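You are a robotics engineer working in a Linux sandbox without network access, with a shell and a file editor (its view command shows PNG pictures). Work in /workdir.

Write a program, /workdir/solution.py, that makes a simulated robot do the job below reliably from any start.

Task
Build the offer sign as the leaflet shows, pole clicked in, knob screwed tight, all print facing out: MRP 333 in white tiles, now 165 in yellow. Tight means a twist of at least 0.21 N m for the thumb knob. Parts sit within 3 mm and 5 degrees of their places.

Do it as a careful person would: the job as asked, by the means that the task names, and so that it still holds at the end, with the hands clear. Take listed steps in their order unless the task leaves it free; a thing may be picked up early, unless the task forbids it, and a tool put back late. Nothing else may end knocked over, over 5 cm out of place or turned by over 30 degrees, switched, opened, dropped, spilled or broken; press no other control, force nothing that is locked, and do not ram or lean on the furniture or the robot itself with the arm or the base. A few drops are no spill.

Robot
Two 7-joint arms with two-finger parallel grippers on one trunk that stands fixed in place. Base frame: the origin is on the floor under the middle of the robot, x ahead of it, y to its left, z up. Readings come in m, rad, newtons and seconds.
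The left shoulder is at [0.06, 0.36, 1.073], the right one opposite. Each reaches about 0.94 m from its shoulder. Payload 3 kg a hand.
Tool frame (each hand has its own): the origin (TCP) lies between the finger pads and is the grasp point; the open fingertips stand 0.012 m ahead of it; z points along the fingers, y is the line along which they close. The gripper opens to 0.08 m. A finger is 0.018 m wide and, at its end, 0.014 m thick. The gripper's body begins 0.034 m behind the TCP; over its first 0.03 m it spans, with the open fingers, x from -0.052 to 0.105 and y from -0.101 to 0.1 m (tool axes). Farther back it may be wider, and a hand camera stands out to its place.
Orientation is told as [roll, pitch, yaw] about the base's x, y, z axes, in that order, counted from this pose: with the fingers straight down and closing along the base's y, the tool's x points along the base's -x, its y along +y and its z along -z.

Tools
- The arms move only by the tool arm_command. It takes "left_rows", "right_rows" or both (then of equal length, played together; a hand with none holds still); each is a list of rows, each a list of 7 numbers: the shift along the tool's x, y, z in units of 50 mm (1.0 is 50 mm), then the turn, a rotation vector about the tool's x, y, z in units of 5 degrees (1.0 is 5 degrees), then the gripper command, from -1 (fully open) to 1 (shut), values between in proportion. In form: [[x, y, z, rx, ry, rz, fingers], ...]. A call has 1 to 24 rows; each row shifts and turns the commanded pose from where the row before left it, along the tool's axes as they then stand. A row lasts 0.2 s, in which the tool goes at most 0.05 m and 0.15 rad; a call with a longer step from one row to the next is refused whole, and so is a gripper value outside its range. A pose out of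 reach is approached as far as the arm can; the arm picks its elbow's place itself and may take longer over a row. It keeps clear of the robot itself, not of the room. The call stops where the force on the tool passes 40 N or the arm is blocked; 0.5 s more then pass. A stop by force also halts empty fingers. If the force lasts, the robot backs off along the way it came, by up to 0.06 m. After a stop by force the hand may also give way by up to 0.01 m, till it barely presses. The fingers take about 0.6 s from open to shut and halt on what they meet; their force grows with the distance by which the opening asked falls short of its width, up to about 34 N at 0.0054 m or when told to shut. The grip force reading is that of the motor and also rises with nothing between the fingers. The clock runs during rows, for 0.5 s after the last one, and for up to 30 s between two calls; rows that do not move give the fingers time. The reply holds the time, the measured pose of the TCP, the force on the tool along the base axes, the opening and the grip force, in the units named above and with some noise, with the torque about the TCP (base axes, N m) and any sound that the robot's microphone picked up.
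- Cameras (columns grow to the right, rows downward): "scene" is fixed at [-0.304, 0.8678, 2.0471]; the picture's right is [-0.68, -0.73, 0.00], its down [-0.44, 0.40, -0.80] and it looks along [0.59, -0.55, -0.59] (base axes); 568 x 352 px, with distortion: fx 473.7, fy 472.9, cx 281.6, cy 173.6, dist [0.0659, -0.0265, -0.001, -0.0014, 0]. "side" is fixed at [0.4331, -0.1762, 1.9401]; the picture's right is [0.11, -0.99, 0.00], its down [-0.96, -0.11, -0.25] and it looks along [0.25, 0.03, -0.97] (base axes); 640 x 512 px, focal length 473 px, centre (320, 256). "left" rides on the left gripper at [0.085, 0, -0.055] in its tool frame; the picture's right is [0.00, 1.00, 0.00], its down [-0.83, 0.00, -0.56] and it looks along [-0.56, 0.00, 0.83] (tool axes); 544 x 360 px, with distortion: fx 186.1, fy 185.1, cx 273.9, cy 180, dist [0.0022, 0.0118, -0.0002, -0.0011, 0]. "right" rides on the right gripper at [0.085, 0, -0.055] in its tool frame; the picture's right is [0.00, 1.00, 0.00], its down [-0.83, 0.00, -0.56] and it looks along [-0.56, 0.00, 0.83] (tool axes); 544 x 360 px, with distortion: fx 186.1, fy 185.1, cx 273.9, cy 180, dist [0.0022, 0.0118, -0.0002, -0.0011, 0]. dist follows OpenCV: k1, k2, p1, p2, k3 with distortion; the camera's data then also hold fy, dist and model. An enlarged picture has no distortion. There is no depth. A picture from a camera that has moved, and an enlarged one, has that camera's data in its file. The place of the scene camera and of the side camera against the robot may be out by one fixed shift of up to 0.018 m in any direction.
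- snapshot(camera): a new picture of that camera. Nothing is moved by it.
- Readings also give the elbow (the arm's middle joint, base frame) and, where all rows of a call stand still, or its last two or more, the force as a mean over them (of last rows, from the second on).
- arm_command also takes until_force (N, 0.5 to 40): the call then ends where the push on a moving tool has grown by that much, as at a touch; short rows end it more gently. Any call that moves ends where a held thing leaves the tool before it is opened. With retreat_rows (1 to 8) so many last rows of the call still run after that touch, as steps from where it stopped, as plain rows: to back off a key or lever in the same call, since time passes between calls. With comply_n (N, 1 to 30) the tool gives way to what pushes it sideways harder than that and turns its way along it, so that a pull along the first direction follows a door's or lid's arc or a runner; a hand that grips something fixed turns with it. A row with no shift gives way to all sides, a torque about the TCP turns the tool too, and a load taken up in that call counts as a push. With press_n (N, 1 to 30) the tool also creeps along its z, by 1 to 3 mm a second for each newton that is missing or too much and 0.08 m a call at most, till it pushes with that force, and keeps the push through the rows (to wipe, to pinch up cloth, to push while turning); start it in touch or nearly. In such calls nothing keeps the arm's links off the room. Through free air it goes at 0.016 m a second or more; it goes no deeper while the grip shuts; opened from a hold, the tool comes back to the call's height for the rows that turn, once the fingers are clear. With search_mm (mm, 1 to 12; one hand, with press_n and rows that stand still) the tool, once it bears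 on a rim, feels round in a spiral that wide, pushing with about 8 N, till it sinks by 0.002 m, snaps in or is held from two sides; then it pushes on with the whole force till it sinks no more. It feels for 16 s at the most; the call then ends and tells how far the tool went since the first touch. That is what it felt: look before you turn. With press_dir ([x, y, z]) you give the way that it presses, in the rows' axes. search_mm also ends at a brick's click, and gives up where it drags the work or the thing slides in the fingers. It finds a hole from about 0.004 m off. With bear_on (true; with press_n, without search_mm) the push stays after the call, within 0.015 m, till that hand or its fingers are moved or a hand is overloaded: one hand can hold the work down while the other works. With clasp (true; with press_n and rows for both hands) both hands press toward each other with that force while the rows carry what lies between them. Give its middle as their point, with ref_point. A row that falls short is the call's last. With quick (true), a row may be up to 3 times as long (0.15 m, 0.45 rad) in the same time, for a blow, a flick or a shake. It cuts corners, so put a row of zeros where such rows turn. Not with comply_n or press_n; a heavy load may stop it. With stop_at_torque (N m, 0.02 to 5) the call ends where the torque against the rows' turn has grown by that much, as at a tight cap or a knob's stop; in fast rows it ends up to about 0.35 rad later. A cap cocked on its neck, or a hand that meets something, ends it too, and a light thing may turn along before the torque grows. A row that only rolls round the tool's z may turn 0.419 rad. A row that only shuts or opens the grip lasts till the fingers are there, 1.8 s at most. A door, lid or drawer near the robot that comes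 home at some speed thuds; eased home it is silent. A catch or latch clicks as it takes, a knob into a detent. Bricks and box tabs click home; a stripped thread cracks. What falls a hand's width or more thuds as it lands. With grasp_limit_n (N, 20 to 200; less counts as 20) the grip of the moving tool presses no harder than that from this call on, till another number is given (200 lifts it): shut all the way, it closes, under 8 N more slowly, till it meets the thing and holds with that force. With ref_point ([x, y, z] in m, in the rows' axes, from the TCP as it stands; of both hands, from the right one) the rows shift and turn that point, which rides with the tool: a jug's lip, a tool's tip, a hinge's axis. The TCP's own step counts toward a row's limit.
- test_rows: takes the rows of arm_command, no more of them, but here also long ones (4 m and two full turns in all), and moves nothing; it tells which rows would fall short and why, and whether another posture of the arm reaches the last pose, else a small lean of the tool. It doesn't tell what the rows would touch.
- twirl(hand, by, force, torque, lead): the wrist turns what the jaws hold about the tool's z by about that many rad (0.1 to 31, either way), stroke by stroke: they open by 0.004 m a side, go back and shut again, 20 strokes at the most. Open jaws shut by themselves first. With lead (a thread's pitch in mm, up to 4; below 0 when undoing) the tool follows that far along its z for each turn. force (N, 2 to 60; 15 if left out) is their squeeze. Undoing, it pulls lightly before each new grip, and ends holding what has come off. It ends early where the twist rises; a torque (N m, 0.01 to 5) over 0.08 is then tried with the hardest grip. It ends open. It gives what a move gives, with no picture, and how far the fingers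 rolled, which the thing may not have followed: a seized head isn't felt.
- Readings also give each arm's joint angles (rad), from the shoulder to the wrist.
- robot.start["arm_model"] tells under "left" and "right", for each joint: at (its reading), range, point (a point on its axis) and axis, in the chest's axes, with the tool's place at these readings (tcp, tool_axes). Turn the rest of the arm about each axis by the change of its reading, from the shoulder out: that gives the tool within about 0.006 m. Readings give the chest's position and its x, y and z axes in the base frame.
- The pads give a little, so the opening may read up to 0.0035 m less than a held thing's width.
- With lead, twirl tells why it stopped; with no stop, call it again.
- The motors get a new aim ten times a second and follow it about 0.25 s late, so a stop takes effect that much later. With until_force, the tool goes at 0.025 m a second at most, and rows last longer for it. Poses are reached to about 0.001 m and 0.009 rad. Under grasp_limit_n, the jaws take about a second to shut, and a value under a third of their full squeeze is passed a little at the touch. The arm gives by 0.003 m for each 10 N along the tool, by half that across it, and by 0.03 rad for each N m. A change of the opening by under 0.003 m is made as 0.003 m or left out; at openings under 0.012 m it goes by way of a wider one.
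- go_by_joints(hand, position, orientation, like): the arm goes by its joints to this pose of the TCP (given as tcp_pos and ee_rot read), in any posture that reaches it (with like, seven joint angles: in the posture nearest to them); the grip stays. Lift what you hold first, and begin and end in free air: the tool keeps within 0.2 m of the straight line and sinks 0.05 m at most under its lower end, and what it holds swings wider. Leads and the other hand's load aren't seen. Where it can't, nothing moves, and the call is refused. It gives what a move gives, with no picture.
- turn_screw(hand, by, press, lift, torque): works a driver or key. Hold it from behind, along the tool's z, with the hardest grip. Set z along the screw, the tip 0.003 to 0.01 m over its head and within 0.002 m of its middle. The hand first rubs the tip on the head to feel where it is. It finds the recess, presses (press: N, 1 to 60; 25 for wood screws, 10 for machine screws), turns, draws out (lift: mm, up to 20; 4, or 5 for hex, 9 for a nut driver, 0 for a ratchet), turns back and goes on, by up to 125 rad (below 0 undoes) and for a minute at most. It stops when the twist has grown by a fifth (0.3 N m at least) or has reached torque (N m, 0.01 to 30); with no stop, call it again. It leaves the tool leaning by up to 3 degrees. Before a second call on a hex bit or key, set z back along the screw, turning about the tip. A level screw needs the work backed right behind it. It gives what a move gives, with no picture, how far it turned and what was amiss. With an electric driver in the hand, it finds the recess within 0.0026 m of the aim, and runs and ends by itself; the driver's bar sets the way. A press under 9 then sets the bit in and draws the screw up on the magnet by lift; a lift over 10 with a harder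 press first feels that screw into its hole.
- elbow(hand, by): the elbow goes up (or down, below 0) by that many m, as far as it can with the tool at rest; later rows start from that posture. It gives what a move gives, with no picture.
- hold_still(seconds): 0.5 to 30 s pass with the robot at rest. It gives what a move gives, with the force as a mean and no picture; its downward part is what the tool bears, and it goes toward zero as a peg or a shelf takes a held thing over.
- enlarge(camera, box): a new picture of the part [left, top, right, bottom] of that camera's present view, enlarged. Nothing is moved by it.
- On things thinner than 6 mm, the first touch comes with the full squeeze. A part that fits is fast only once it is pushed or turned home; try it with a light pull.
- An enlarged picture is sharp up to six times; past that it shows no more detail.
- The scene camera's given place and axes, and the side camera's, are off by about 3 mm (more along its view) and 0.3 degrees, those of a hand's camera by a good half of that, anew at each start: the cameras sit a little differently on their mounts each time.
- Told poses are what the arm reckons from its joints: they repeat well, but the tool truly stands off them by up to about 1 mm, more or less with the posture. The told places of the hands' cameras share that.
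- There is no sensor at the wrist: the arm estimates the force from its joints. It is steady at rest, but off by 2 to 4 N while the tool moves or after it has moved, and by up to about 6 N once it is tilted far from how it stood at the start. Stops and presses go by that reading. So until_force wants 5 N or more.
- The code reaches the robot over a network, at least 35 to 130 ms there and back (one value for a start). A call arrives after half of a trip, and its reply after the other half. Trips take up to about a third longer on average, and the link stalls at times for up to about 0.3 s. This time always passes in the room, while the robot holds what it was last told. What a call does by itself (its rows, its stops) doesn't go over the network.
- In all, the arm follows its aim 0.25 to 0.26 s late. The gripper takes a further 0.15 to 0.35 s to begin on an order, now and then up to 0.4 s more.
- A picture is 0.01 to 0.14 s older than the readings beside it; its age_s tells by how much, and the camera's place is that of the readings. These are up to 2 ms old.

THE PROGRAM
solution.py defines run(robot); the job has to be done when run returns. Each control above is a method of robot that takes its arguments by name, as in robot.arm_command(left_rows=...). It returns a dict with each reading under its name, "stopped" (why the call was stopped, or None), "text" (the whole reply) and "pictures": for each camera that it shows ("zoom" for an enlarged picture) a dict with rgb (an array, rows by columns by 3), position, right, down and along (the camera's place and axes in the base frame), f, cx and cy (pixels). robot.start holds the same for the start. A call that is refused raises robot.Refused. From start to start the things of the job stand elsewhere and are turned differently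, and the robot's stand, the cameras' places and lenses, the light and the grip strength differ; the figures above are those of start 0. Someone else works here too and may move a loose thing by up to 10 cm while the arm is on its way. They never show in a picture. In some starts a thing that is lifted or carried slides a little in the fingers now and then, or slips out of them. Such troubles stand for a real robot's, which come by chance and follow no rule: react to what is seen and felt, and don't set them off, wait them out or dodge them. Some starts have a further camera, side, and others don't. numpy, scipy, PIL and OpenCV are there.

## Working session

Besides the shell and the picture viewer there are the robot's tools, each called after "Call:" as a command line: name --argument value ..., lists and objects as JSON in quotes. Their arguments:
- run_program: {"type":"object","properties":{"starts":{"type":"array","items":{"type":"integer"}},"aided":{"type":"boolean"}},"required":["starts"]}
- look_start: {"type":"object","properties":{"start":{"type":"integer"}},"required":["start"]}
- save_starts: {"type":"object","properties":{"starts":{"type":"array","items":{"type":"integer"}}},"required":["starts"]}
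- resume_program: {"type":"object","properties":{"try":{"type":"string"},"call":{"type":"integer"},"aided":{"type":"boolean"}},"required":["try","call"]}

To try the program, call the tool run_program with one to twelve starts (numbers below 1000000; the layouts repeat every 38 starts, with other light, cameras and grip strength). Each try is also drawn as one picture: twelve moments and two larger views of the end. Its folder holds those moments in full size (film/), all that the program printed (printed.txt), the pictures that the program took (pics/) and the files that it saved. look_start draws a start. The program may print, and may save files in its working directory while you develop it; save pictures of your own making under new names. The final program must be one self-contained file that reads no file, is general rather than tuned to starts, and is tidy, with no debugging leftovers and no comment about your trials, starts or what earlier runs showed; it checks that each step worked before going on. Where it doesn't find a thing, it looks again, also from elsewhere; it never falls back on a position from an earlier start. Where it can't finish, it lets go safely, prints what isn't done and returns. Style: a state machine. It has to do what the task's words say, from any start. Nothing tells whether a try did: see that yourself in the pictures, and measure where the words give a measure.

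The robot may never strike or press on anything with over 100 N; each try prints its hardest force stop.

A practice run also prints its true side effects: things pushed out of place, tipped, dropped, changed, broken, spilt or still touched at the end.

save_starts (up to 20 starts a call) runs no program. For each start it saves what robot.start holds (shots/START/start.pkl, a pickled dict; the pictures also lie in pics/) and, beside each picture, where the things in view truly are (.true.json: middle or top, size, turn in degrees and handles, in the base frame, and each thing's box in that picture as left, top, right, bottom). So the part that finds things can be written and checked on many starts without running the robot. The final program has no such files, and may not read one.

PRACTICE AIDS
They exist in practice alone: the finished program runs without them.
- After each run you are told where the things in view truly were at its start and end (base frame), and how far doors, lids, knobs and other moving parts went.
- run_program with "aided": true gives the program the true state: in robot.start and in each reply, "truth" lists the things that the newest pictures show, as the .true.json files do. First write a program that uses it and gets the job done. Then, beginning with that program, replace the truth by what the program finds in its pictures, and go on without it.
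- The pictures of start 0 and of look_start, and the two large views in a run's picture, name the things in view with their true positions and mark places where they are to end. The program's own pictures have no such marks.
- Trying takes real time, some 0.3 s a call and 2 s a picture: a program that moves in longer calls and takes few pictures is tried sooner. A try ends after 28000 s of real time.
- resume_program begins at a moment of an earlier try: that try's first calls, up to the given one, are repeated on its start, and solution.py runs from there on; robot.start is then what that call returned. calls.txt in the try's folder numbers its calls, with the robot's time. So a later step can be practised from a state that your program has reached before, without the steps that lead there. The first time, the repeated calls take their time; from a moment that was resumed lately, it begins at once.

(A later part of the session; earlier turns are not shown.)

```bash
cd /workdir && cat src/00_head.py src/10_geometry.py src/20_shape.py src/30_parts.py
```

```text
"""Builds the offer sign as its leaflet shows."""

import math
from collections import Counter, namedtuple
from contextlib import contextmanager, suppress
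from functools import cached_property, lru_cache, partial
from itertools import islice, product

import cv2
import numpy as np
from scipy.spatial import ConvexHull
from scipy.spatial.transform import Rotation


# ---------------------------------------------------------------------------
# Geometry.  A pose is a 4x4 matrix.  Lengths are in m, but shapes are drawn in mm.
# ---------------------------------------------------------------------------

MM = 1e-3
DEG = math.pi / 180
EX, EY, EZ = np.eye(3)


def shift(x=0.0, y=0.0, z=0.0):
    pose = np.eye(4)
    pose[:3, 3] = x, y, z
    return pose


def turn(axis, angle=1.0):
    pose = np.eye(4)
    pose[:3, :3] = cv2.Rodrigues(np.asarray(axis, float) * angle)[0]
    return pose


def invert(pose):
    inverse = np.eye(4)
    inverse[:3, :3] = pose[:3, :3].T
    inverse[:3, 3] = -pose[:3, :3].T @ pose[:3, 3]
    return inverse


def carry(pose, points):
    return np.asarray(points, float) @ pose[:3, :3].T + pose[:3, 3]


def unit(vectors):
    vectors = np.asarray(vectors, float)
    return vectors / np.maximum(np.linalg.norm(vectors, axis=-1, keepdims=True), 1e-12)


def rotation_between(start, end):
    """Rotation vector, in base axes, that turns one pose into the other."""
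    return Rotation.from_matrix(end[:3, :3] @ start[:3, :3].T).as_rotvec()


def angle_between(start, end):
    return float(np.linalg.norm(rotation_between(start, end)))


def distance(start, end):
    return float(np.linalg.norm(start[:3, 3] - end[:3, 3]))


def near(start, end, length, angle):
    return distance(start, end) < length and angle_between(start, end) < angle


def nudged(pose, move=(0, 0, 0), rotation=(0, 0, 0)):
    """The pose moved along, and turned in place about, the base axes."""
    result = turn(rotation) @ pose
    result[:3, 3] = pose[:3, 3] + move
    return result


def raised(pose, height):
    return nudged(pose, (0, 0, height))


def drawn_back(tool, length):
    """The tool drawn up as steeply as its open fingers can leave what stands between them."""
    return nudged(tool, length * unit(EZ - tool[:3, 1] * tool[2, 1]))


def turned_about(pose, point, rotation):
    """The pose turned about one of its own points."""
    turned = nudged(pose, rotation=rotation)
    return nudged(turned, carry(pose, point) - carry(turned, point))


def standing(position, heading):
    """Pose of an upright part.  With heading 0 its print faces the robot."""
    return shift(*position) @ turn(EZ, heading - math.pi / 2)


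def heading_of(pose):
    return math.atan2(pose[0, 0], -pose[1, 0])


def tilt_of(pose):
    return math.acos(min(1.0, max(-1.0, pose[2, 2])))


def righted(pose, pivot):
    """The pose with its tilt taken out by a turn about the pivot."""
    upright = standing((0, 0, 0), heading_of(pose))
    return nudged(upright, pivot - carry(upright, carry(invert(pose), pivot)))


def wrapped(angle, period=2 * math.pi):
    return (angle + period / 2) % period - period / 2


# ---------------------------------------------------------------------------
# Shapes: edges to be matched with pictures, coloured skin, and convex solids
# that hide things from a camera and stand in the way of a hand.
# ---------------------------------------------------------------------------

class Solid:
    """A convex body given by its corners."""

    def __init__(self, corners):
        self.corners = np.asarray(corners, float)
        planes = np.unique(np.round(ConvexHull(self.corners).equations, 7), axis=0)
        self.normals, self.offsets = planes[:, :3], -planes[:, 3]

    def depth(self, points):
        """How far each point lies outside (a lower bound); below 0 inside."""
        return (points @ self.normals.T - self.offsets).max(axis=-1)

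    def cover(self, eye, points, shrink=0.35 * MM):
        """At what share of the way from each point to the eye this body is left; 0 where it is not in the way."""
        room = self.offsets - shrink - points @ self.normals.T
        rate = (eye - points) @ self.normals.T
        rate[np.abs(rate) < 1e-12] = 1e-12
        reach = room / rate
        enter = np.where(rate < 0, reach, 0.0).max(axis=1)
        leave = np.where(rate > 0, reach, 1.0).min(axis=1)
        return np.where(enter < leave, leave, 0.0)


class Shape:
    """A part's model.  x points to its right, y to its back and z up; drawn in mm."""

    def __init__(self, spacing=3.0):
        self.spacing = spacing
        self.points, self.tangents, self.radii = np.zeros((0, 3)), np.zeros((0, 3)), np.zeros(0)
        self.skin, self.solids = {}, []

    def _add_edge(self, points, tangents, radius=0.0):
        self.points = np.vstack([self.points, np.asarray(points) * MM])
        self.tangents = np.vstack([self.tangents, np.broadcast_to(tangents, np.shape(points))])
        self.radii = np.append(self.radii, np.full(len(points), radius * MM))

    def line(self, start, end, radius=0.0):
        """A straight edge; with a radius, the two outlines of a rod about it."""
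        start, end = np.array(start, float), np.array(end, float)
        count = int(np.linalg.norm(end - start) / self.spacing + 0.987)
        points = start + np.outer((np.arange(count) + 0.5) / count, end - start)
        for side in ((radius, -radius) if radius else (0.0,)):
            self._add_edge(points, unit(end - start), side)

    def ring(self, centre, radius, axis=2, count=None):
        count = count or max(10, int(2 * math.pi * radius / self.spacing + 0.987))
        angles = (np.arange(count) + 0.5) * 2 * math.pi / count
        spokes = np.insert(np.c_[np.cos(angles), np.sin(angles)], axis, 0.0, axis=1)
        self._add_edge(np.array(centre) + radius * spokes, np.cross(np.eye(3)[axis], spokes))

    def rectangle(self, centre, half_x, half_y, corner=0.0):
        """The straight sides of a level rectangle with rounded corners."""
        x, y, z = centre
        for side in (-1, 1):
            self.line((x - half_x + corner, y + side * half_y, z), (x + half_x - corner, y + side * half_y, z))
            self.line((x + side * half_x, y - half_y + corner, z), (x + side * half_x, y + half_y - corner, z))

    def prism(self, polygon, axis, low, high, edges=True):
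        ends = [np.insert(np.array(polygon, float), axis, level, axis=1) for level in (low, high)]
        self.solids.append(Solid(np.vstack(ends) * MM))
        if edges:
            for index in range(len(polygon)):
                self.line(ends[0][index], ends[1][index])
                for end in ends:
                    self.line(end[index - 1], end[index])

    def box(self, xs, ys, zs, edges=True):
        corners = [(xs[0], ys[0]), (xs[1], ys[0]), (xs[1], ys[1]), (xs[0], ys[1])]
        self.prism(corners, 2, *zs, edges=edges)

    def cylinder(self, centre, radius, low, high, axis=2):
        angles = np.arange(24) * math.pi / 12
        self.prism(np.array(centre) + radius * np.c_[np.cos(angles), np.sin(angles)], axis, low, high, edges=False)
        ends = [np.insert(np.array(centre, float), axis, level) for level in (low, high)]
        self.line(*ends, radius=radius)
        for end in ends:
            self.ring(end, radius, axis)

    def post(self, centre, half_x, half_y, corner, low, high):
        """An upright bar with rounded corners."""
        x, y = centre
        polygon = []
        for quarter, (side_x, side_y) in enumerate(((1, 1), (-1, 1), (-1, -1), (1, -1))):
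            axis = (x + side_x * (half_x - corner), y + side_y * (half_y - corner))
            self.line((*axis, low), (*axis, high), radius=corner)
            for angle in (quarter + np.array([0, 0.5, 1])) * math.pi / 2:
                polygon.append((axis[0] + corner * math.cos(angle), axis[1] + corner * math.sin(angle)))
        self.prism(polygon, 2, low, high, edges=False)
        for level in (low, high):
            self.rectangle((x, y, level), half_x, half_y, corner * 0.7)

    def paint(self, colour, xs, ys, zs, counts=(5, 1, 5)):
        """Marks a patch of the surface as having a colour."""
        grid = np.meshgrid(*[np.linspace(*span, count) for span, count in zip((xs, ys, zs), counts)])
        points = np.stack(grid, axis=-1).reshape(-1, 3) * MM
        self.skin[colour] = np.vstack([self.skin.get(colour, np.zeros((0, 3))), points])

    def add(self, other, pose):
        self.points = np.vstack([self.points, carry(pose, other.points)])
        self.tangents = np.vstack([self.tangents, other.tangents @ pose[:3, :3].T])
        self.radii = np.append(self.radii, other.radii)
        self.solids += [Solid(carry(pose, solid.corners)) for solid in other.solids]
        for colour, points in other.skin.items():
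            self.skin[colour] = np.vstack([self.skin.get(colour, np.zeros((0, 3))), carry(pose, points)])
        return self

    @cached_property
    def corners(self):
        return np.vstack([solid.corners for solid in self.solids])

    @cached_property
    def middle(self):
        return (self.corners.min(axis=0) + self.corners.max(axis=0)) / 2

    @cached_property
    def size(self):
        """Radius of a ball about the middle that holds the shape."""
        return float(np.linalg.norm(self.corners - self.middle, axis=1).max())

    @cached_property
    def hull(self):
        low, high = self.corners.min(axis=0), self.corners.max(axis=0)
        return Solid(list(product(*zip(low, high))))

    def cover(self, pose, eye, points):
        """Like a Solid's cover.  There may be an eye for each point."""
        back = invert(pose)
        eye, points = np.broadcast_arrays(carry(back, eye), carry(back, points))
        shares = self.hull.cover(eye, points)
        some = shares > 0
        if some.any():
            shares[some] = np.max([solid.cover(eye[some], points[some]) for solid in self.solids], axis=0)
        return shares

    def hides(self, pose, eye, points):
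        return self.cover(pose, eye, points) > 0

    def nearest(self, pose, points, most):
        """The least distance of the points from this shape, as far as it is under most."""
        points = carry(invert(pose), points)
        points = points[self.hull.depth(points) < most]
        return min([most] + [float(solid.depth(points).min()) for solid in self.solids if len(points)])

    def depth(self, pose, points):
        """How far each point lies outside (a lower bound); below 0 inside."""
        return np.min([solid.depth(carry(invert(pose), points)) for solid in self.solids], axis=0)

    def outline(self, pose, eye, some=slice(None)):
        """Edge points and tangents at a pose or a stack of poses; those of rods depend on the eye."""
        axes, radii = np.swapaxes(pose[..., :3, :3], -1, -2), self.radii[some, None]
        points, tangents = self.points[some] @ axes + pose[..., None, :3, 3], self.tangents[some] @ axes
        if not radii.any():
            return points, tangents
        sight = eye - points
        sight -= tangents * np.sum(sight * tangents, axis=-1, keepdims=True)
        sine = radii / np.maximum(np.linalg.norm(sight, axis=-1, keepdims=True), 0.04)
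        return points + radii * (np.cross(tangents, unit(sight)) * np.sqrt(1 - sine ** 2) + unit(sight) * sine), tangents


def clearance(bodies, obstacles, most):
    """The least distance between two lists of (shape, pose), as far as it is under most."""
    for (shape, pose), (other, place) in product(bodies, obstacles):
        if other.nearest(place, carry(pose, [shape.middle]), shape.size + most) < shape.size + most:
            most = other.nearest(place, carry(pose, shape.points), most)
            most = shape.nearest(pose, carry(place, other.points), most)
    return most


# ---------------------------------------------------------------------------
# The parts of the sign, their holders, the work station and the hand.
# Each part has its origin in the middle of its lower end.
# ---------------------------------------------------------------------------

TABLE_TOP, HOLDER_TOP, FOOT_TOP = 0.876, 0.884, 0.888
TABLE_FRONT = -112.0
SLOT_DEPTH, SOCKET_DEPTH, THREAD_PITCH = 15.5, 30.0, 1.0
YELLOW_SLOTS = [(29.1 + 47.8 * index, -68.0, 4.0) for index in (-1, 0, 1)]
WHITE_SLOTS = [(43.0 + 37.9 * index, -44.0, 64.0) for index in (-1, 0, 1)]
PLATE_SLOT, DISC_SLOT = (-43.7, -20.1, 105.5), (65.9, -20.1, 105.5)
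RACK_WHITE = [(57.0 * index, -28.0, 8.0) for index in range(-2, 3)]
RACK_YELLOW = [(57.0 * index, 28.0, 8.0) for index in range(-2, 3)]
HOLDER_PLATE, HOLDER_DISC, HOLDER_POLE = (-70.0, -75.0, 8.0), (40.0, -55.0, 8.0), (118.0, 80.0, 8.0)
POLE_IN_FOOT, FRAME_ON_POLE, KNOB_ON_FRAME = (0, 0, 12.0), (0, 0, 54.5), (0, 0, 118.9)
SLEEVE_MOUTH = (0, 0, 69.3)


def at(place):
    """The pose of a place that is given in mm."""
    return shift(*np.array(place) * MM)


def add_slot(shape, place, width):
    x, y, floor = place
    half, rim = width / 2, floor + SLOT_DEPTH
    shape.box((x - half - 2.6, x + half + 2.6), (y - 5.2, y + 5.2), (floor, rim), edges=False)
    shape.rectangle((x, y, rim), half + 3.2, 5.2, 3.0)
    shape.rectangle((x, y, rim), half + 1.9, 3.9, 2.3)


def make_foot():
    shape = Shape(4.0)
    shape.box((-94.7, 94.7), (-106.7, 22.7), (0.3, 11.7))
    shape.spacing = 1.5
    shape.post((0, 0), 13.2, 13.2, 4.0, 12, 48)
    shape.rectangle((0, 0, 48), 10.8, 10.8, 2.5)
    shape.paint("light", (-85, 85), (-98, 14), (12, 12), (7, 5, 1))
    return shape


def make_stud():
    shape = Shape(1.2)
    shape.cylinder((0, 0), 2.9, 170, 181)
    return shape


def make_pole():
    shape = Shape(4.0)
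    shape.post((0, 0), 8, 8, 1.2, 0, 170)
    shape.spacing = 1.2
    for level in (0, 170):
        shape.rectangle((0, 0, level), 7.9, 7.9, 1.5)
    return shape.add(STUD, np.eye(4))


def make_frame():
    shape = Shape()
    wall = [(-73.5, 0), (12, 0), (12, 30), (-11, 105.5), (-25.7, 105.5), (-73.5, 15)]
    for span in ((-107, -104.1), (104.1, 107)):
        shape.prism(wall, 0, *span)
    for ys, zs in (((-73.5, -46.3), (0.3, 3.5)), ((-49.7, -46.3), (3.5, 64.4)), ((-49.7, -22.4), (61, 64.4)),
                   ((-25.8, -22.4), (64.4, 105.5)), ((-25.8, -11), (102.1, 105.5))):
        shape.box((-104.1, 104.1), ys, zs, edges=False)
    for y, z in ((-73.5, 3.5), (-49.7, 3.5), (-49.7, 64.4), (-25.8, 64.4), (-25.8, 105.5), (-11, 105.5),
                 (-11, 102.1), (-22.4, 61), (-46.3, 0.3)):
        shape.line((-104.1, y, z), (104.1, y, z))
    for places, width in ((YELLOW_SLOTS, 40), (WHITE_SLOTS, 30), ([PLATE_SLOT], 110), ([DISC_SLOT], 30)):
        for place in places:
            add_slot(shape, place, width)
    shape.spacing = 1.5
    shape.post((0, 0), 11.7, 11.7, 4.0, 69.3, 115.5)
    shape.box((-11.9, 11.9), (-11.9, 11.9), (115.5, 118.9))
    shape.ring((0, 0, 118.9), 3.9)
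    for y, zs in ((-49.7, (25, 58)), (-46.3, (10, 55)), (-25.8, (84, 100)), (-22.4, (70, 98))):
        shape.paint("green", (-30, 95), (y, y), zs, (6, 1, 2))
    for x in (-107, 107):
        shape.paint("green", (x, x), (-45, -10), (15, 60), (1, 2, 2))
    return shape


def make_knob():
    shape = Shape(1.5)
    shape.cylinder((0, 0), 8, 0, 10)
    shape.cylinder((0, 0), 13.75, 10, 24)
    for level, hole in ((0, 4.3), (24, 3.5)):
        shape.ring((0, 0, level), hole, count=24)
        shape.paint("dark", (-5, 5), (-5, 5), (level, level), (2, 2, 1))
        shape.paint("hole", (-1, 1), (-1, 1), (level, level), (5, 5, 1))
    for side in (-13.75, 13.75):
        shape.paint("dark", (-2, 2), (side, side), (13, 21), (2, 1, 2))
    return shape


def make_card(width, height, colour):
    shape = Shape(1.5 if width < 50 else 2.5)
    half = width / 2 - 0.1
    shape.box((-half, half), (-1.9, 1.9), (0.1, height - 0.1))
    shape.spacing = 0.5
    for x, z in product((-half, half), (0.1, height - 0.1)):
        shape.line((x, -1.4, z), (x, 1.4, z))
    for y in (-1.6, 1.6):
        shape.paint(colour, (3.5 - half, half - 3.5), (y, y), (SLOT_DEPTH + 4, height - 4), (2, 1, 4))
        shape.paint(colour, (3.5 - half, half - 3.5), (y, y), (height - 2.5, height - 2.5), (4, 1, 1))
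    shape.paint(colour, (3.5 - half, half - 3.5), (0, 0), (height - 0.3, height - 0.3), (4, 1, 1))
    return shape


def make_disc():
    shape = Shape(2.0)
    shape.cylinder((0, 55), 35.9, -2, 2, axis=1)
    shape.spacing = 1.0
    shape.box((-14.9, 14.9), (-1.9, 1.9), (0.1, 22))
    shape.paint("yellow", (-14, 14), (-1.7, -1.7), (42, 68), (5, 1, 2))
    shape.paint("red", (-20, 20), (1.7, 1.7), (35, 75), (3, 1, 3))
    for angle in np.arange(-120, 121, 30) * DEG:
        x, z = 35.4 * math.sin(angle), 55 + 35.4 * math.cos(angle)
        shape.paint("red", (x, x), (0, 0), (z, z), (1, 1, 1))
    return shape


def make_holder(half_x, half_y, slots):
    shape = Shape(6.0)
    shape.box((-half_x, half_x), (-half_y, half_y), (0, 8))
    for place, width in slots:
        add_slot(shape, place, width)
    return shape


def make_station():
    """The table and all that stands round the work, about the middle of the tile rack."""
    shape = Shape()
    shape.box((-600, 1200), (TABLE_FRONT, 600), (-60, 0), edges=False)
    shape.box((-600, 1200), (278, 600), (295, 900), edges=False)
    shape.box((-600, 1200), (325, 600), (0, 295), edges=False)
    shape.box((765, 825), (268, 325), (0, 295), edges=False)
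    shape.box((885, 1200), (150, 325), (0, 295), edges=False)
    shape.box((435, 545), (152, 238), (0, 33), edges=False)
    shape.box((-475, -365), (150, 325), (0, 295), edges=False)
    shape.box((-800, -560), (40, 325), (0, 295), edges=False)
    leaflet = Shape()
    leaflet.prism([(-108, 0), (97, 0), (60, 266), (25, 266)], 0, -210, 210, edges=False)
    return shape.add(leaflet, at((-57, 200, 0)) @ turn(EZ, 12 * DEG))


STUD = make_stud()
FOOT, POLE, FRAME, KNOB, DISC = make_foot(), make_pole(), make_frame(), make_knob(), make_disc()
WHITE_TILE, YELLOW_TILE = make_card(30, 43, "light"), make_card(40, 61, "yellow")
PLATE = make_card(110, 45, "purple")
RACK = make_holder(145, 50, [(place, 30) for place in RACK_WHITE] + [(place, 40) for place in RACK_YELLOW])
HOLDER = make_holder(135, 100, [(HOLDER_PLATE, 110), (HOLDER_DISC, 30)])
HOLDER.box((106, 130), (68, 92), (8, 38), edges=False)
STATION = make_station()
TILES = (WHITE_TILE, YELLOW_TILE)
CARDS = (*TILES, PLATE, DISC)


def spins_of(shape):
    """The turns about its z that leave a shape as it is."""
    return [turn(EZ, angle * DEG) for angle in range(0, 360, {KNOB: 15, POLE: 90}.get(shape, 360))]


@lru_cache(maxsize=None)
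def ways_to_rest(shape, fallen=True):
    """The poses in which a shape may be found on a level top, with its middle over the origin."""
    all_round = range(0, 360, 15)
    if shape is KNOB:
        ways = [(0, 0), (180, 0), *product([90] * fallen, range(0, 360, 20))]
    elif shape in CARDS:
        ways = product([90, -90], all_round)
    elif shape is POLE:
        ways = product([90], all_round)
    else:
        ways = product([0], range(-30, 31, 15) if shape in (RACK, HOLDER) else all_round)
    poses = [standing((0, 0, 0), heading * DEG) @ turn(EX, tumble * DEG) for tumble, heading in ways]
    return [nudged(pose, -np.append(carry(pose, shape.middle)[:2], carry(pose, shape.corners)[:, 2].min()))
            for pose in poses]


def finger_marks(gap):
    """The edges by which the fingers show in the hand's own camera, in tool axes."""
    shape = Shape(1.5)
    for side in (-1, 1):
        for ends in (((8.82, 9.43, 8.0), (8.82, 9.43, -4.5)), ((8.82, 14.33, 8.0), (8.82, 14.33, -4.5)),
                     ((8.82, 2, 9.3), (8.82, 13, 9.3)), ((8.82, 2, -5.82), (8.82, 8.5, -5.82)),
                     ((-8.82, 2, -5.82), (-8.82, 7, -5.82)), ((7.5, 8, -6.33), (-7.5, 8, -6.33)),
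                     ((9, 8.9, -7.7), (9, 17.07, -20)), ((-9, 8.6, -7.5), (-9, 13.06, -16)),
                     ((9, 16.58, -7.7), (9, 24.94, -20))):
            shape.line(*[(x, side * (gap / MM / 2 + y), z) for x, y, z in ends])
    shape.box((-18, 18), (-102, 102), (-105, -34), edges=False)
    return shape


@lru_cache(maxsize=None)
def finger_shape(gap_mm):
    shape = Shape(4.0)
    for side in (-1, 1):
        inner = side * gap_mm / 2
        pad = [(-8.9, -6), (8.9, -6), (8.9, 9.3), (5.5, 12), (-5.5, 12), (-8.9, 9.3)]
        shape.prism(pad, 1, inner, inner + side * 14.3)
        shank = [(8, -6), (15.6, -6), (26.5, -23), (26.5, -34), (10, -34)]
        shape.prism([(inner + side * y, z) for y, z in shank], 0, -9.5, 9.5)
    shape.box((-18, 18), (-102, 102), (-105, -34), edges=False)
    return shape


def make_hand():
    """The gripper's body with its camera and wrist, in tool axes, and a little air round it."""
    shape = Shape(9.0)
    shape.box((-22, 22), (-106, 106), (-109, -30))
    shape.box((-56, -18), (-20, 20), (-84, -39))
    shape.prism([(67, -41), (110, -41), (110, -83), (28, -104), (18, -81)], 1, -17, 17)
    shape.cylinder((0, 0), 49, -200, -101)
    shape.box((-24, 24), (-88, -40), (-152, -105))
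    return shape


HAND = make_hand()
```

```bash
cd /workdir && cat src/40_vision.py src/43_fallen.py
```

```text
# ---------------------------------------------------------------------------
# Vision: shapes are searched for in pictures and then fitted to their edges.
# ---------------------------------------------------------------------------

class View:
    """An undistorted picture, its camera's pose, and the (shape, pose) pairs in the way."""

    BINS = 8

    def __init__(self, rgb, camera, focal, centre, blockers=(), white=(1.0, 1.0, 1.0)):
        self.rgb, self.camera, self.focal = rgb, camera, focal
        self.centre = np.array(centre, float) - 0.5
        self.blockers, self.white = list(blockers), np.array(white, np.float32)
        self._maps = {}

    @property
    def eye(self):
        return self.camera[:3, 3]

    def project(self, points):
        local = (points - self.eye) @ self.camera[:3, :3]
        depth = np.maximum(local[..., 2], 1e-3)
        return self.centre + self.focal * local[..., :2] / depth[..., None], depth

    def inside(self, pixels, border=3):
        height, width = self.rgb.shape[:2]
        return ((pixels > border) & (pixels < (width - 1 - border, height - 1 - border))).all(axis=-1)

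    def sees(self, points, blockers=(), border=3):
        seen = self.inside(self.project(points)[0], border)
        for shape, pose in [*blockers, *self.blockers]:
            if seen.any():
                seen[seen] = ~shape.hides(pose, self.eye, points[seen])
        return seen

    def edge_normals(self, points, tangents):
        """Unit normals of edges in the picture, and how little the edges are foreshortened."""
        pixels, depth = self.project(points)
        along = (self.project(points + 1e-4 * tangents)[0] - pixels) * (depth / self.focal / 1e-4)[..., None]
        return unit(along[..., ::-1] * (1, -1)), np.minimum(np.linalg.norm(along, axis=-1), 1.0)

    def cells(self, points):
        """The row and column in which each point shows, and whether it is in the picture."""
        pixels = np.rint(self.project(points)[0])
        inside = self.inside(pixels, 0)
        pixels = np.where(inside[..., None], pixels, 0).astype(int)
        return pixels[..., 1], pixels[..., 0], inside

    def edge_support(self, points, normals, tolerance):
        """How well an edge with this normal shows near each point, and whether the point is in the picture."""
        bins = np.round(np.arctan2(normals[..., 1], normals[..., 0]) / math.pi * self.BINS).astype(int) % self.BINS
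        row, column, inside = self.cells(points)
        return self.edge_map(min(tolerance, 12))[bins, row, column] * inside, inside

    def without(self, bodies):
        """The view with the known things' edges and the scenery taken out, and the depths at which they show."""
        height, width = self.rgb.shape[:2]
        grid = np.dstack(np.meshgrid(np.arange(1.5, width + 1, 4), np.arange(1.5, height + 1, 4)))
        ends = carry(self.camera, np.insert((grid.reshape(-1, 2) - self.centre) / self.focal, 2, 1.0, axis=1))
        covers = {shape: 0.0 for shape, _ in [*bodies, *self.blockers]}
        for shape, pose in [*bodies, *self.blockers]:
            covers[shape] = np.maximum(covers[shape], shape.cover(pose, self.eye, ends))
        scenery = (covers[STATION] > 0) & (ends[:, 2] + covers[STATION] * (self.eye[2] - ends[:, 2]) > TABLE_TOP + 2 * MM)
        depths, mask = (np.kron(table.reshape(grid.shape[:2]), np.ones((4, 4)))[:height, :width].astype(np.float32)
                        for table in (1 - np.max(list(covers.values()), axis=0), ~scenery))
        view = View(np.uint8(self.rgb * mask[..., None]), self.camera, self.focal, self.centre + 0.5, self.blockers, self.white)
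        for shape, pose in bodies:
            points, tangents = shape.outline(pose, self.eye)
            seen = self.sees(points, bodies)
            (starts, spans), (stops, _) = (self.project((points + way * MM * tangents)[seen]) for way in (-2.5, 2.5))
            for start, stop, span in zip(starts.astype(int).tolist(), stops.astype(int).tolist(), spans):
                cv2.line(mask, start, stop, 0.0, int(min(3 + 2 * MM * self.focal / span, 15)))
        view.gradients, view.depths = [part * mask[..., None] for part in self.gradients], depths
        return view

    @staticmethod
    def sample(image, pixels):
        flat = np.clip(pixels, -9, 9999).astype(np.float32).reshape(-1, pixels.shape[-2], 2)
        values = cv2.remap(image, flat, None, cv2.INTER_LINEAR, borderValue=0)
        return values.reshape(pixels.shape[:-1] + image.shape[2:])

    @cached_property
    def gradients(self):
        """Gradients of the colour planes along x and y, in units of the picture's grain."""
        smooth = cv2.GaussianBlur(np.sqrt(self.rgb.astype(np.float32) + 4), (0, 0), 0.9)
        pair = [cv2.Scharr(smooth, -1, 1, 0), cv2.Scharr(smooth, -1, 0, 1)]
        grain = max(float(np.percentile(np.linalg.norm(pair[0], axis=2), 40)), 0.3)
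        return [part / grain for part in pair]

    def edge_map(self, tolerance):
        """For each edge direction: how well an edge within so many pixels shows."""
        tolerance = max(1, int(round(tolerance)))
        if tolerance not in self._maps:
            grad_x, grad_y = self.gradients
            angles = np.arange(self.BINS) * math.pi / self.BINS
            across = [np.linalg.norm(grad_x * math.cos(a) + grad_y * math.sin(a), axis=2) for a in angles]
            disc = cv2.getStructuringElement(cv2.MORPH_ELLIPSE, (tolerance // 2 * 2 + 1,) * 2)
            layers = []
            for index, angle in enumerate(angles):
                layer = np.maximum(across[index] - across[index - self.BINS // 2], 0)
                layer = cv2.filter2D(layer, -1, streak(angle + math.pi / 2, 4))
                layer = cv2.dilate(layer ** 2 / (layer ** 2 + 4), disc)
                layers.append(cv2.GaussianBlur(layer, (0, 0), 0.4 * tolerance + 0.3))
            layers = np.array(layers)
            self._maps[tolerance] = layers - 0.8 * layers.mean(axis=0)
        return self._maps[tolerance]

    def colour_map(self, colour):
        if colour not in self._maps:
            self._maps[colour] = colour_likeness(cv2.GaussianBlur(self.rgb, (0, 0), 1.3) / self.white, colour)
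        return self._maps[colour]

    def edge_offsets(self, pixels, normals, reach):
        """Edges found across each model point: their offsets in pixels and their strengths."""
        steps = np.arange(-reach - 1, reach + 2)
        tangents = normals[:, ::-1] * (1, -1)
        spots = pixels[:, None] + steps[None, :, None] * normals[:, None]
        grad_x, grad_y = (sum(self.sample(part, spots + k * tangents[:, None]) for k in (-3, -1.5, 0, 1.5, 3)) / 5
                          for part in self.gradients)
        across = np.linalg.norm(grad_x * normals[:, :1, None] + grad_y * normals[:, 1:, None], axis=2)
        along = np.linalg.norm(grad_x * tangents[:, :1, None] + grad_y * tangents[:, 1:, None], axis=2)
        before, here, after = across[:, :-2], across[:, 1:-1], across[:, 2:]
        peaks = (here > before) & (here >= after) & (here > 1.5) & (here > 2 * along[:, 1:-1])
        offsets = steps[1:-1] + 0.5 * (after - before) / np.maximum(2 * here - before - after, 1e-6)
        return np.where(peaks, offsets, 0.0), np.where(peaks, (here - 1) / (here + 2.5), 0.0)


def streak(angle, half):
    """A filter that averages along a direction."""
    x, y = np.meshgrid(*[np.arange(-half, half + 1.0)] * 2)
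    along, across = x * math.cos(angle) + y * math.sin(angle), y * math.cos(angle) - x * math.sin(angle)
    kernel = np.exp(-across ** 2 / 0.6 - along ** 2 / half ** 2)
    return (kernel / kernel.sum()).astype(np.float32)


def ramp(values, low, high):
    return np.clip((values - low) / (high - low), 0, 1).astype(np.float32)


def colour_likeness(image, colour):
    """From 0 to 1: how much each pixel has one of the parts' colours."""
    red, green, blue = np.moveaxis(np.log(image.astype(np.float32) + 6), -1, 0)
    light = (red + green + blue) / 3
    plain = ramp(np.maximum(abs(red - green), abs(blue - green)), 0.30, 0.18)
    if colour == "yellow":
        return ramp(np.minimum(red, green) - blue, 0.35, 0.6) * ramp(red - green, 0.45, 0.3) * ramp(red, 4.0, 4.4)
    if colour == "red":
        return ramp(red - np.maximum(green, blue), 0.3, 0.55)
    if colour == "purple":
        return ramp(blue - green, 0.28, 0.45) * ramp(red - green, 0.02, 0.12)
    if colour == "green":
        return ramp(green - red, 0.14, 0.24) * ramp(blue - green, 0.13, 0.06) * ramp(blue - green, -0.25, -0.15)
    if colour == "light":
        return plain * ramp(light, 4.35, 4.6)
    if colour == "hole":
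        return ramp(light, 3.4, 3.1)
    return ramp(light, 4.3, 4.05) * ramp(blue - red, 0.22, 0.12) * ramp(green - red, 0.16, 0.1)


Match = namedtuple("Match", "pose score")
CELL = 0.08
NO_SHIFT = np.zeros((1, 3))


def search(shape, guesses, views, span, step, others=(), keep=4):
    """Tries each guess at all level shifts up to span; gives the best distinct matches."""
    ticks = np.arange(-round(span / step), round(span / step) + 1) * step
    shifts = np.array([(x, y, 0.0) for x, y in product(ticks, ticks)])
    some = thinned(np.arange(len(shape.points)), 300)
    matches = []
    for guess in guesses:
        blockers = [(shape, guess), *others]
        sums, weight = np.zeros(len(shifts)), 0.0
        for view in views:
            pixel, depth = view.project(carry(guess, shape.middle))
            if view.inside(pixel, -0.5 * view.focal * shape.size / depth):
                points, tangents = shape.outline(guess, view.eye, some)
                chosen = thinned(np.flatnonzero(view.sees(points, blockers, -99)), 120)
                normals, weights = view.edge_normals(points[chosen], tangents[chosen])
                support, inside = view.edge_support(points[chosen] + shifts[:, None], normals, step * view.focal / depth)
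                sums += support @ weights
                weight += inside @ weights
        scores = sums / np.maximum(weight, 25) * (0.2 + 0.8 * colour_share(shape, guess, views, others, shifts))
        scores *= exposure(shape, guess, views, others, shifts)
        matches.append(Match(nudged(guess, shifts[np.argmax(scores)]), float(scores.max())))
    distinct = []
    for match in sorted(matches, key=lambda m: -m.score):
        if len(distinct) < keep and all(
                distance(match.pose, m.pose) > 3 * step or angle_between(match.pose, m.pose) > 25 * DEG for m in distinct):
            distinct.append(match)
    return distinct


def colour_share(shape, pose, views, others=(), shifts=NO_SHIFT):
    """For each shift of the pose: the share of the shape's skin that shows in its colours."""
    sums, counts = np.ones((2, len(shifts)))
    for view, (colour, skin) in product(views, shape.skin.items()):
        if colour == "hole" and abs(unit(view.eye - pose[:3, 3]) @ pose[:3, 2]) < 0.6:
            continue
        skin = carry(pose, skin[thinned(np.arange(len(skin)), 80)])
        row, column, inside = view.cells(skin[view.sees(skin, [(shape, pose), *others], -99)] + shifts[:, None])
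        sums += (view.colour_map(colour)[row, column] * inside).sum(axis=1)
        counts += inside.sum(axis=1)
    return sums / counts


def exposure(shape, pose, views, others, shifts=NO_SHIFT):
    """For each shift of the pose: 1, or less where the shape would be hidden for the most part."""
    points = carry(pose, shape.points[thinned(np.arange(len(shape.points)), 9)]) + shifts[:, None]
    seen = np.any([view.sees(points.reshape(-1, 3), others) for view in views], axis=0)
    return np.minimum(seen.reshape(len(shifts), -1).mean(axis=1) / 0.6, 1.0)


def rests_freely(shape, pose, others):
    """Whether a shape at this pose is neither sunk into a larger thing nor afloat."""
    gap = clearance([(shape, pose)], [body for body in others if body[0].size > shape.size], 3 * MM)
    return gap > -2.5 * MM and (gap < 3 * MM or carry(pose, shape.corners)[:, 2].min() < TABLE_TOP + MM)


def find(shape, rests, spots, views, others=(), levels=(TABLE_TOP,)):
    """Looks for a shape round the spots, in each of its ways to rest and on each level."""
    step = min(shape.size / 6, 12 * MM)
    cube = np.array(list(product(*[np.linspace(-CELL / 2, CELL / 2, 9)] * 2, (-shape.size / 4, 0, shape.size / 4))))
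    guesses = []
    for spot in spots:
        place = shift(*spot, np.mean(levels))
        cloud = carry(place @ rests[0], shape.middle) + cube
        if not shape.skin or any(
                view.sample(view.colour_map(colour), view.project(cloud)[0])[view.sees(cloud, others)].sum() > 1
                for view, colour in product(views, shape.skin)):
            guesses += [place @ rest for rest in rests]
    best = Match(None, 0.0)
    for rough in search(shape, guesses, views, CELL / 2, step, others, keep=4):
        for level in levels:
            turns = [nudged(rough.pose, (0, 0, level - np.mean(levels)), (0, 0, angle * DEG)) for angle in range(-9, 10, 3)]
            pose = search(shape, turns, views, 2 * step, step / 4, others, keep=1)[0].pose
            if rests_freely(shape, pose, others):
                pose, score = fit(shape, pose, views, freedoms(move=(4, 4, 0), rotation=(0, 0, 2)), others, tries=4)
                best = max(best, Match(pose, score * exposure(shape, pose, views, others)[0]), key=lambda m: m.score)
    return best


def thinned(indices, most):
    return indices if len(indices) <= most else indices[np.linspace(0, len(indices) - 1, most).astype(int)]


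class EdgeSet:
    """The edges that pictures show near a shape at a pose, and how a small move would meet them."""

    def __init__(self, shape, pose, views, reach, others=(), pivot=None):
        self.pivot = carry(pose, shape.middle) if pivot is None else pivot
        rows = [self._gather(shape, pose, view, reach, others) for view in views]
        rows = [row for row in rows if row]
        self.count = sum(len(row[0]) for row in rows)
        if rows:
            self.rates, self.offsets, self.strengths, self.weights, self.pixel = (
                np.concatenate(column) for column in zip(*rows))

    def _gather(self, shape, pose, view, reach, others):
        points, tangents = shape.outline(pose, view.eye)
        seen = view.sees(points, [(shape, pose), *others])
        if not seen.any():
            return None
        points, tangents = points[seen], tangents[seen]
        pixels, depth = view.project(points)
        normals, weights = view.edge_normals(points, tangents)
        pixel = depth / view.focal
        rates = np.stack([np.sum((view.project(points + 1e-5 * axis)[0] - pixels) * normals, axis=1)
                          for axis in np.eye(3)], axis=1) * pixel[:, None] / 1e-5
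        offsets, strengths = view.edge_offsets(pixels, normals, int(np.clip(reach / np.median(pixel), 3, 45)))
        strongest = np.argsort(-strengths, axis=1)[:, :7]
        offsets, strengths = (np.take_along_axis(table, strongest, axis=1) for table in (offsets, strengths))
        rates = np.hstack([rates, np.cross(points - self.pivot, rates)])
        return rates, offsets * pixel[:, None], strengths, weights, pixel

    def likeness(self, moves, blur):
        """For each move and model point, how near and strong its edges are."""
        misses = self.offsets[None] - (moves @ self.rates.T)[:, :, None]
        spread = blur ** 2 + (0.6 * self.pixel[:, None]) ** 2
        return self.strengths * np.exp(-misses ** 2 / (2 * spread)), misses

    def score(self, moves, blur):
        return self.likeness(moves, blur)[0].max(axis=2) @ self.weights / self.weights.sum()

    def settle(self, move, freedom, blurs, drift):
        """Least squares on the nearest edges.  A move is freedom @ (numbers of about 1)."""
        for blur in blurs:
            likeness, misses = (table[0] for table in self.likeness((freedom @ move)[None], blur))
            best = likeness.argmax(axis=1)[:, None]
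            miss = np.take_along_axis(misses, best, axis=1)[:, 0]
            weight = np.take_along_axis(likeness, best, axis=1)[:, 0] * self.weights
            weight = weight / (4 * (max(blur / 2, 0.25 * MM) ** 2 + (0.6 * self.pixel) ** 2))
            rates = self.rates @ freedom
            normal = rates.T @ (rates * weight[:, None]) + np.eye(len(move))
            move = move + np.linalg.solve(normal, rates.T @ (weight * miss) - move - drift)
        return move


def freedoms(axes=np.eye(4), move=(0, 0, 0), rotation=(0, 0, 0)):
    """The moves that a fit may make: so many mm along, and degrees about, the given axes."""
    table = np.zeros((6, 6))
    table[:3, :3] = axes[:3, :3] * np.array(move) * MM
    table[3:, 3:] = axes[:3, :3] * np.array(rotation) * DEG
    return table[:, np.abs(table).sum(axis=0) > 0]


def fit(shape, pose, views, freedom, others=(), pivot=None, tries=10):
    """Fits a pose to the pictures' edges.  The score tells how well the edges and colours show."""
    pivot = shape.middle if pivot is None else invert(pose)[:3] @ np.append(pivot, 1)
    reach = np.abs(freedom[:3]).sum(axis=1).max() + shape.size * np.abs(freedom[3:]).sum(axis=1).max()
    drift = np.zeros(freedom.shape[1])
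    for stage, reach in enumerate((float(np.clip(reach, 2 * MM, 12 * MM)), 2 * MM, 1.2 * MM)):
        edges = EdgeSet(shape, pose, views, reach, others, carry(pose, pivot))
        if edges.count < 8:
            return Match(pose, 0.0)
        if stage == 0:
            starts = np.random.default_rng(0).uniform(-1, 1, (300, len(drift)))
            starts[0] = 0
            ranking = np.concatenate([edges.score(chunk @ freedom.T, reach / 6) for chunk in np.split(starts, 6)])
            blurs = np.geomspace(max(reach / 5, 0.6 * MM), 0.3 * MM, 7)
            moves = np.array([edges.settle(starts[index], freedom, blurs, drift)
                              for index in (0, *np.argsort(-ranking)[:tries])])
            steps = moves @ freedom.T
            shifts = steps[:, :3] + np.cross(steps[:, 3:], carry(pose, shape.middle) - edges.pivot)
            scores = edges.score(steps, 0.35 * MM) * (0.7 + 0.3 * colour_share(shape, pose, views, others, shifts))
            move = moves[np.argmax(scores - 0.004 * (moves ** 2).sum(axis=1))]
        else:
            move = edges.settle(0 * drift, freedom, np.array([0.7, 0.5, 0.4, 0.3]) * MM, drift)
        drift += move
        step = freedom @ move
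        pose = shift(*(edges.pivot + step[:3])) @ turn(step[3:]) @ shift(*-edges.pivot) @ pose
    colour = colour_share(shape, pose, views, others)[0]
    return Match(pose, float(edges.score(step[None], 0.45 * MM)[0] * (0.5 + 0.5 * colour)))


# ---------------------------------------------------------------------------
# A part that has fallen may lie in any attitude.  It is sought in several views at once.
# ---------------------------------------------------------------------------

LEVELS = (TABLE_TOP, HOLDER_TOP, FOOT_TOP)
# Where the print is on the front of a card: half its width, its lower end and its upper end, in mm.
PRINTS = {WHITE_TILE: (7, 19, 39), YELLOW_TILE: (12, 21, 56), PLATE: (46, 26, 34), DISC: (30, 25, 85)}


def colour_support(shape, view, points):
    """How much the picture has any of the shape's colours at the points."""
    row, column, inside = view.cells(points)
    return np.max([view.colour_map(colour) for colour in shape.skin], axis=0)[row, column] * inside


@lru_cache(maxsize=None)
def aspects(shape):
    """Some of a shape's edge points, ways to look at it, and for each way the points that it does not hide itself."""
    some = thinned(np.arange(len(shape.points)), 160 if shape is FRAME else 60)
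    ways = unit(np.random.default_rng(0).normal(size=(400, 3)))
    eyes = shape.middle + 0.35 * ways
    return some, ways, np.array([~shape.hides(np.eye(4), eye, shape.outline(np.eye(4), eye, some)[0]) for eye in eyes])


def glance(shape, poses, views, blur):
    """Quick scores for a stack of poses: edges within blur, and the shape's colours within them but not beyond."""
    (some, ways, bare), edges, colours, count = aspects(shape), 0.0, 0.0, 0.0
    middles = poses[:, :3, :3] @ shape.middle + poses[:, :3, 3]
    for view in views:
        points, tangents = shape.outline(poses, view.eye, some)
        normals, weights = view.edge_normals(points, tangents)
        row, column, inside = view.cells(points)
        weights *= bare[np.argmax(((view.eye - middles)[:, None] @ poses[:, :3, :3])[:, 0] @ ways.T, axis=1)]
        shown = inside & (view.project(points)[1] < view.depths[row, column] + 5 * MM + blur)
        tolerance = blur * view.focal / np.median(view.project(middles)[1])
        edges += (view.edge_support(points, normals, tolerance)[0] * weights * shown).sum(axis=1)
        count += (weights * (0.3 + 0.7 * shown)).sum(axis=1) + len(some) / 6
        if shape.skin:
            inward = unit(middles[:, None] - points[:, ::3]) * (2 * MM + blur / 2)
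            within, beyond = (colour_support(shape, view, points[:, ::3] + way * inward).mean(axis=1) for way in (1, -1))
            colours += np.maximum(within - 0.7 * beyond, 0)
    return (edges / count + 0.1) * (0.1 + colours / len(views))


def posed(shape, middles, attitudes):
    poses = np.tile(np.eye(4), (len(middles), 1, 1))
    poses[:, :3, :3], poses[:, :3, 3] = attitudes, middles - attitudes @ shape.middle
    return poses


def scatter(shape, centre, span, views, chance):
    """Random poses round a point, resting on a side or tumbled; more of them where the shape's colours show."""
    hull = ConvexHull(shape.corners)
    first, second, third = np.moveaxis(shape.corners[hull.simplices], 1, 0)
    areas = np.linalg.norm(np.cross(second - first, third - first), axis=1)
    downs = unit(chance.choice(hull.equations[:, :3], 1200, p=areas / areas.sum()) + chance.normal(0, 0.03, (1200, 3)))
    rests = Rotation.from_rotvec(unit(np.cross(downs, -EZ)) * np.arccos(-downs[:, 2:]))
    rests = Rotation.from_rotvec(np.outer(chance.uniform(-math.pi, math.pi, 1200), EZ)) * rests
    attitudes = np.vstack([rests.as_matrix(), Rotation.random(1800, chance).as_matrix()])
    heights = chance.choice(LEVELS, 3000) - ((shape.corners - shape.middle) @ attitudes[:, 2].T).min(axis=0)
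    heights += chance.exponential(0.05, 3000) * (chance.uniform(size=3000) < 0.25)
    picks = chance.integers(3000, size=300000)
    middles = np.c_[centre[:2] + chance.uniform(-span, span, (len(picks), 2)), heights[picks]]
    odds = chance.uniform(size=len(picks))
    if shape.skin:
        ring = shape.size / 2 * np.array([EX, EY, -EX, -EY, 0 * EZ])
        odds *= 0.05 + np.mean([colour_support(shape, view, middles + ring[:, None]).max(axis=0) for view in views], axis=0)
    best = np.argsort(-odds)[:30000]
    return posed(shape, middles[best], attitudes[picks[best]])


def varied(shape, middles, attitudes, count, blur, chance):
    """So many poses for each one given, of which the first is the same and the last lie about blur away."""
    steps = (chance.normal(0, blur, (count, len(middles), 6)) * np.linspace(0, 1, count)[:, None, None]).reshape(-1, 6)
    turns = Rotation.from_rotvec(steps[:, 3:] / min(shape.size, 0.05)).as_matrix()
    return posed(shape, np.tile(middles, (count, 1)) + steps[:, :3], turns @ np.tile(attitudes, (count, 1, 1)))


def breed(shape, poses, views, others, chance):
    """Varies the best distinct poses in ever smaller steps.  Gives the last ones, the best first."""
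    for blur, keep in zip(np.array([9, 8, 7, 5, 4, 3, 2, 1.5, 1]) * MM, (600, 400, 300, 200, 150, 100, 70, 50, 40)):
        scores = np.concatenate([glance(shape, chunk, views, blur) for chunk in np.array_split(poses, 10)])
        poses = poses[np.argsort(-scores)[:12 * keep]]
        middles = poses[:, :3, :3] @ shape.middle + poses[:, :3, 3]
        cells = np.c_[middles, abs(poses[:, :3, 1:3]).reshape(-1, 6) * shape.size] // (3 * blur)
        kept = np.sort(np.unique(cells, axis=0, return_index=True)[1])
        points = np.vstack([shape.middle, shape.corners[thinned(np.arange(len(shape.corners)), 20)]])
        points = points @ np.swapaxes(poses[kept, :3, :3], 1, 2) + poses[kept, None, :3, 3]
        depths = np.min([other.depth(place, points) for other, place in others], axis=0)
        kept = kept[(depths[:, 0] > 0) & (depths.min(axis=1) > -4.5 * MM - blur)][:keep]
        if blur == MM or not len(kept):
            return poses[kept]
        poses = varied(shape, middles[kept], poses[kept, :3, :3], 24, blur, chance)


def tumble(shape, poses, views, others, chance):
    """The best matches that grow out of the poses.  The edges of the other things do not count."""
    views, tried, matches = [view.without(others) for view in views], [], []
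    for pose in breed(shape, poses, views, others, chance):
        if shape in (POLE, KNOB) and tilt_of(pose) > 10 * DEG:
            pose = pose @ turn(EZ, math.atan2(-pose[2, 0], pose[2, 1]))
        if len(tried) < 6 and all(shape.hull.depth(carry(invert(each) @ pose, shape.corners)).max() > 5 * MM for each in tried):
            tried.append(pose)
            matches.append(fit(shape, oriented(shape, pose, views, others), views, slack(shape, pose), others, tries=4))
    return sorted(matches, key=lambda match: -match.score * glance(shape, match.pose[None], views, 2 * MM)[0])


def slack(shape, pose):
    return freedoms(pose, (2, 2, 2), (4, 4, 0 if shape in (POLE, KNOB) else 4))


def laid_flat(shape, pose):
    """The pose set down squarely on a level top, if it is all but that."""
    axis = pose[:3, np.argmax(abs(pose[2, :3]))]
    flat = turned_about(pose, shape.middle, np.cross(axis * np.sign(axis[2]), EZ))
    flat = raised(flat, min(np.array(LEVELS) - carry(flat, shape.corners)[:, 2].min(), key=abs))
    return flat if np.abs(carry(flat, shape.corners) - carry(pose, shape.corners)).max() < 2.5 * MM else pose


def ink_on_face(shape, pose, view, others):
    """Points of the card's face that the view shows, and how much each differs from the ground."""
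    sight = unit(carry(invert(pose), view.eye) - shape.middle)
    right, _, top = shape.corners.max(axis=0)
    spots = np.array([(x, 0.0, z) for x, z in product(np.arange(-right, right, 1.5 * MM), np.arange(0, top, 1.5 * MM))])
    spots = spots[np.all([shape.depth(np.eye(4), spots + 3 * MM * way) < 0 for way in (EX, EZ, -EX, -EZ)], axis=0)]
    spots = spots + 2 * MM * np.sign(sight[1]) * EY
    spots = spots[view.sees(carry(pose, spots), others) & (abs(sight[1]) > 0.3)]
    if len(spots) < 60:
        return spots[:0], np.zeros(0)
    shade = np.log(view.sample(view.rgb[..., 1], view.project(carry(pose, spots))[0]) + 6.0)
    return spots, ramp(abs(shade - np.median(shade)), 0.35, 0.6)


def oriented(shape, pose, views, others):
    """The pose, turned over or end for end if a card's print or the pole's stud shows that it lies so."""
    if shape is POLE:
        ends = [pose, turned_about(pose, (0, 0, 85 * MM), pose[:3, 0] * math.pi)]
        scores = [fit(STUD, end, views, freedoms(move=(1, 1, 1)), [(POLE, end), *others], tries=2).score for end in ends]
        return ends[1] if scores[1] > scores[0] + 0.1 else pose
    if shape not in CARDS:
        return pose
    spots, ink = (np.concatenate(column) for column in zip(*(ink_on_face(shape, pose, view, others) for view in views)))
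    half, low, high = np.array(PRINTS[shape]) * MM
    flips = [turned_about(np.eye(4), shape.middle, axis * math.pi) for axis in (0 * EZ, EZ, EX, EY)][:2 if shape is DISC else 4]
    scores = []
    for flip in flips:
        x, y, z = carry(flip, spots).T
        scores.append(np.sum((ink - 0.15) * ((y < 0) & (abs(x) < half) & (z > low) & (z < high))))
    return pose @ flips[np.argmax(scores)] if max(scores) > scores[0] + 6 else pose
```

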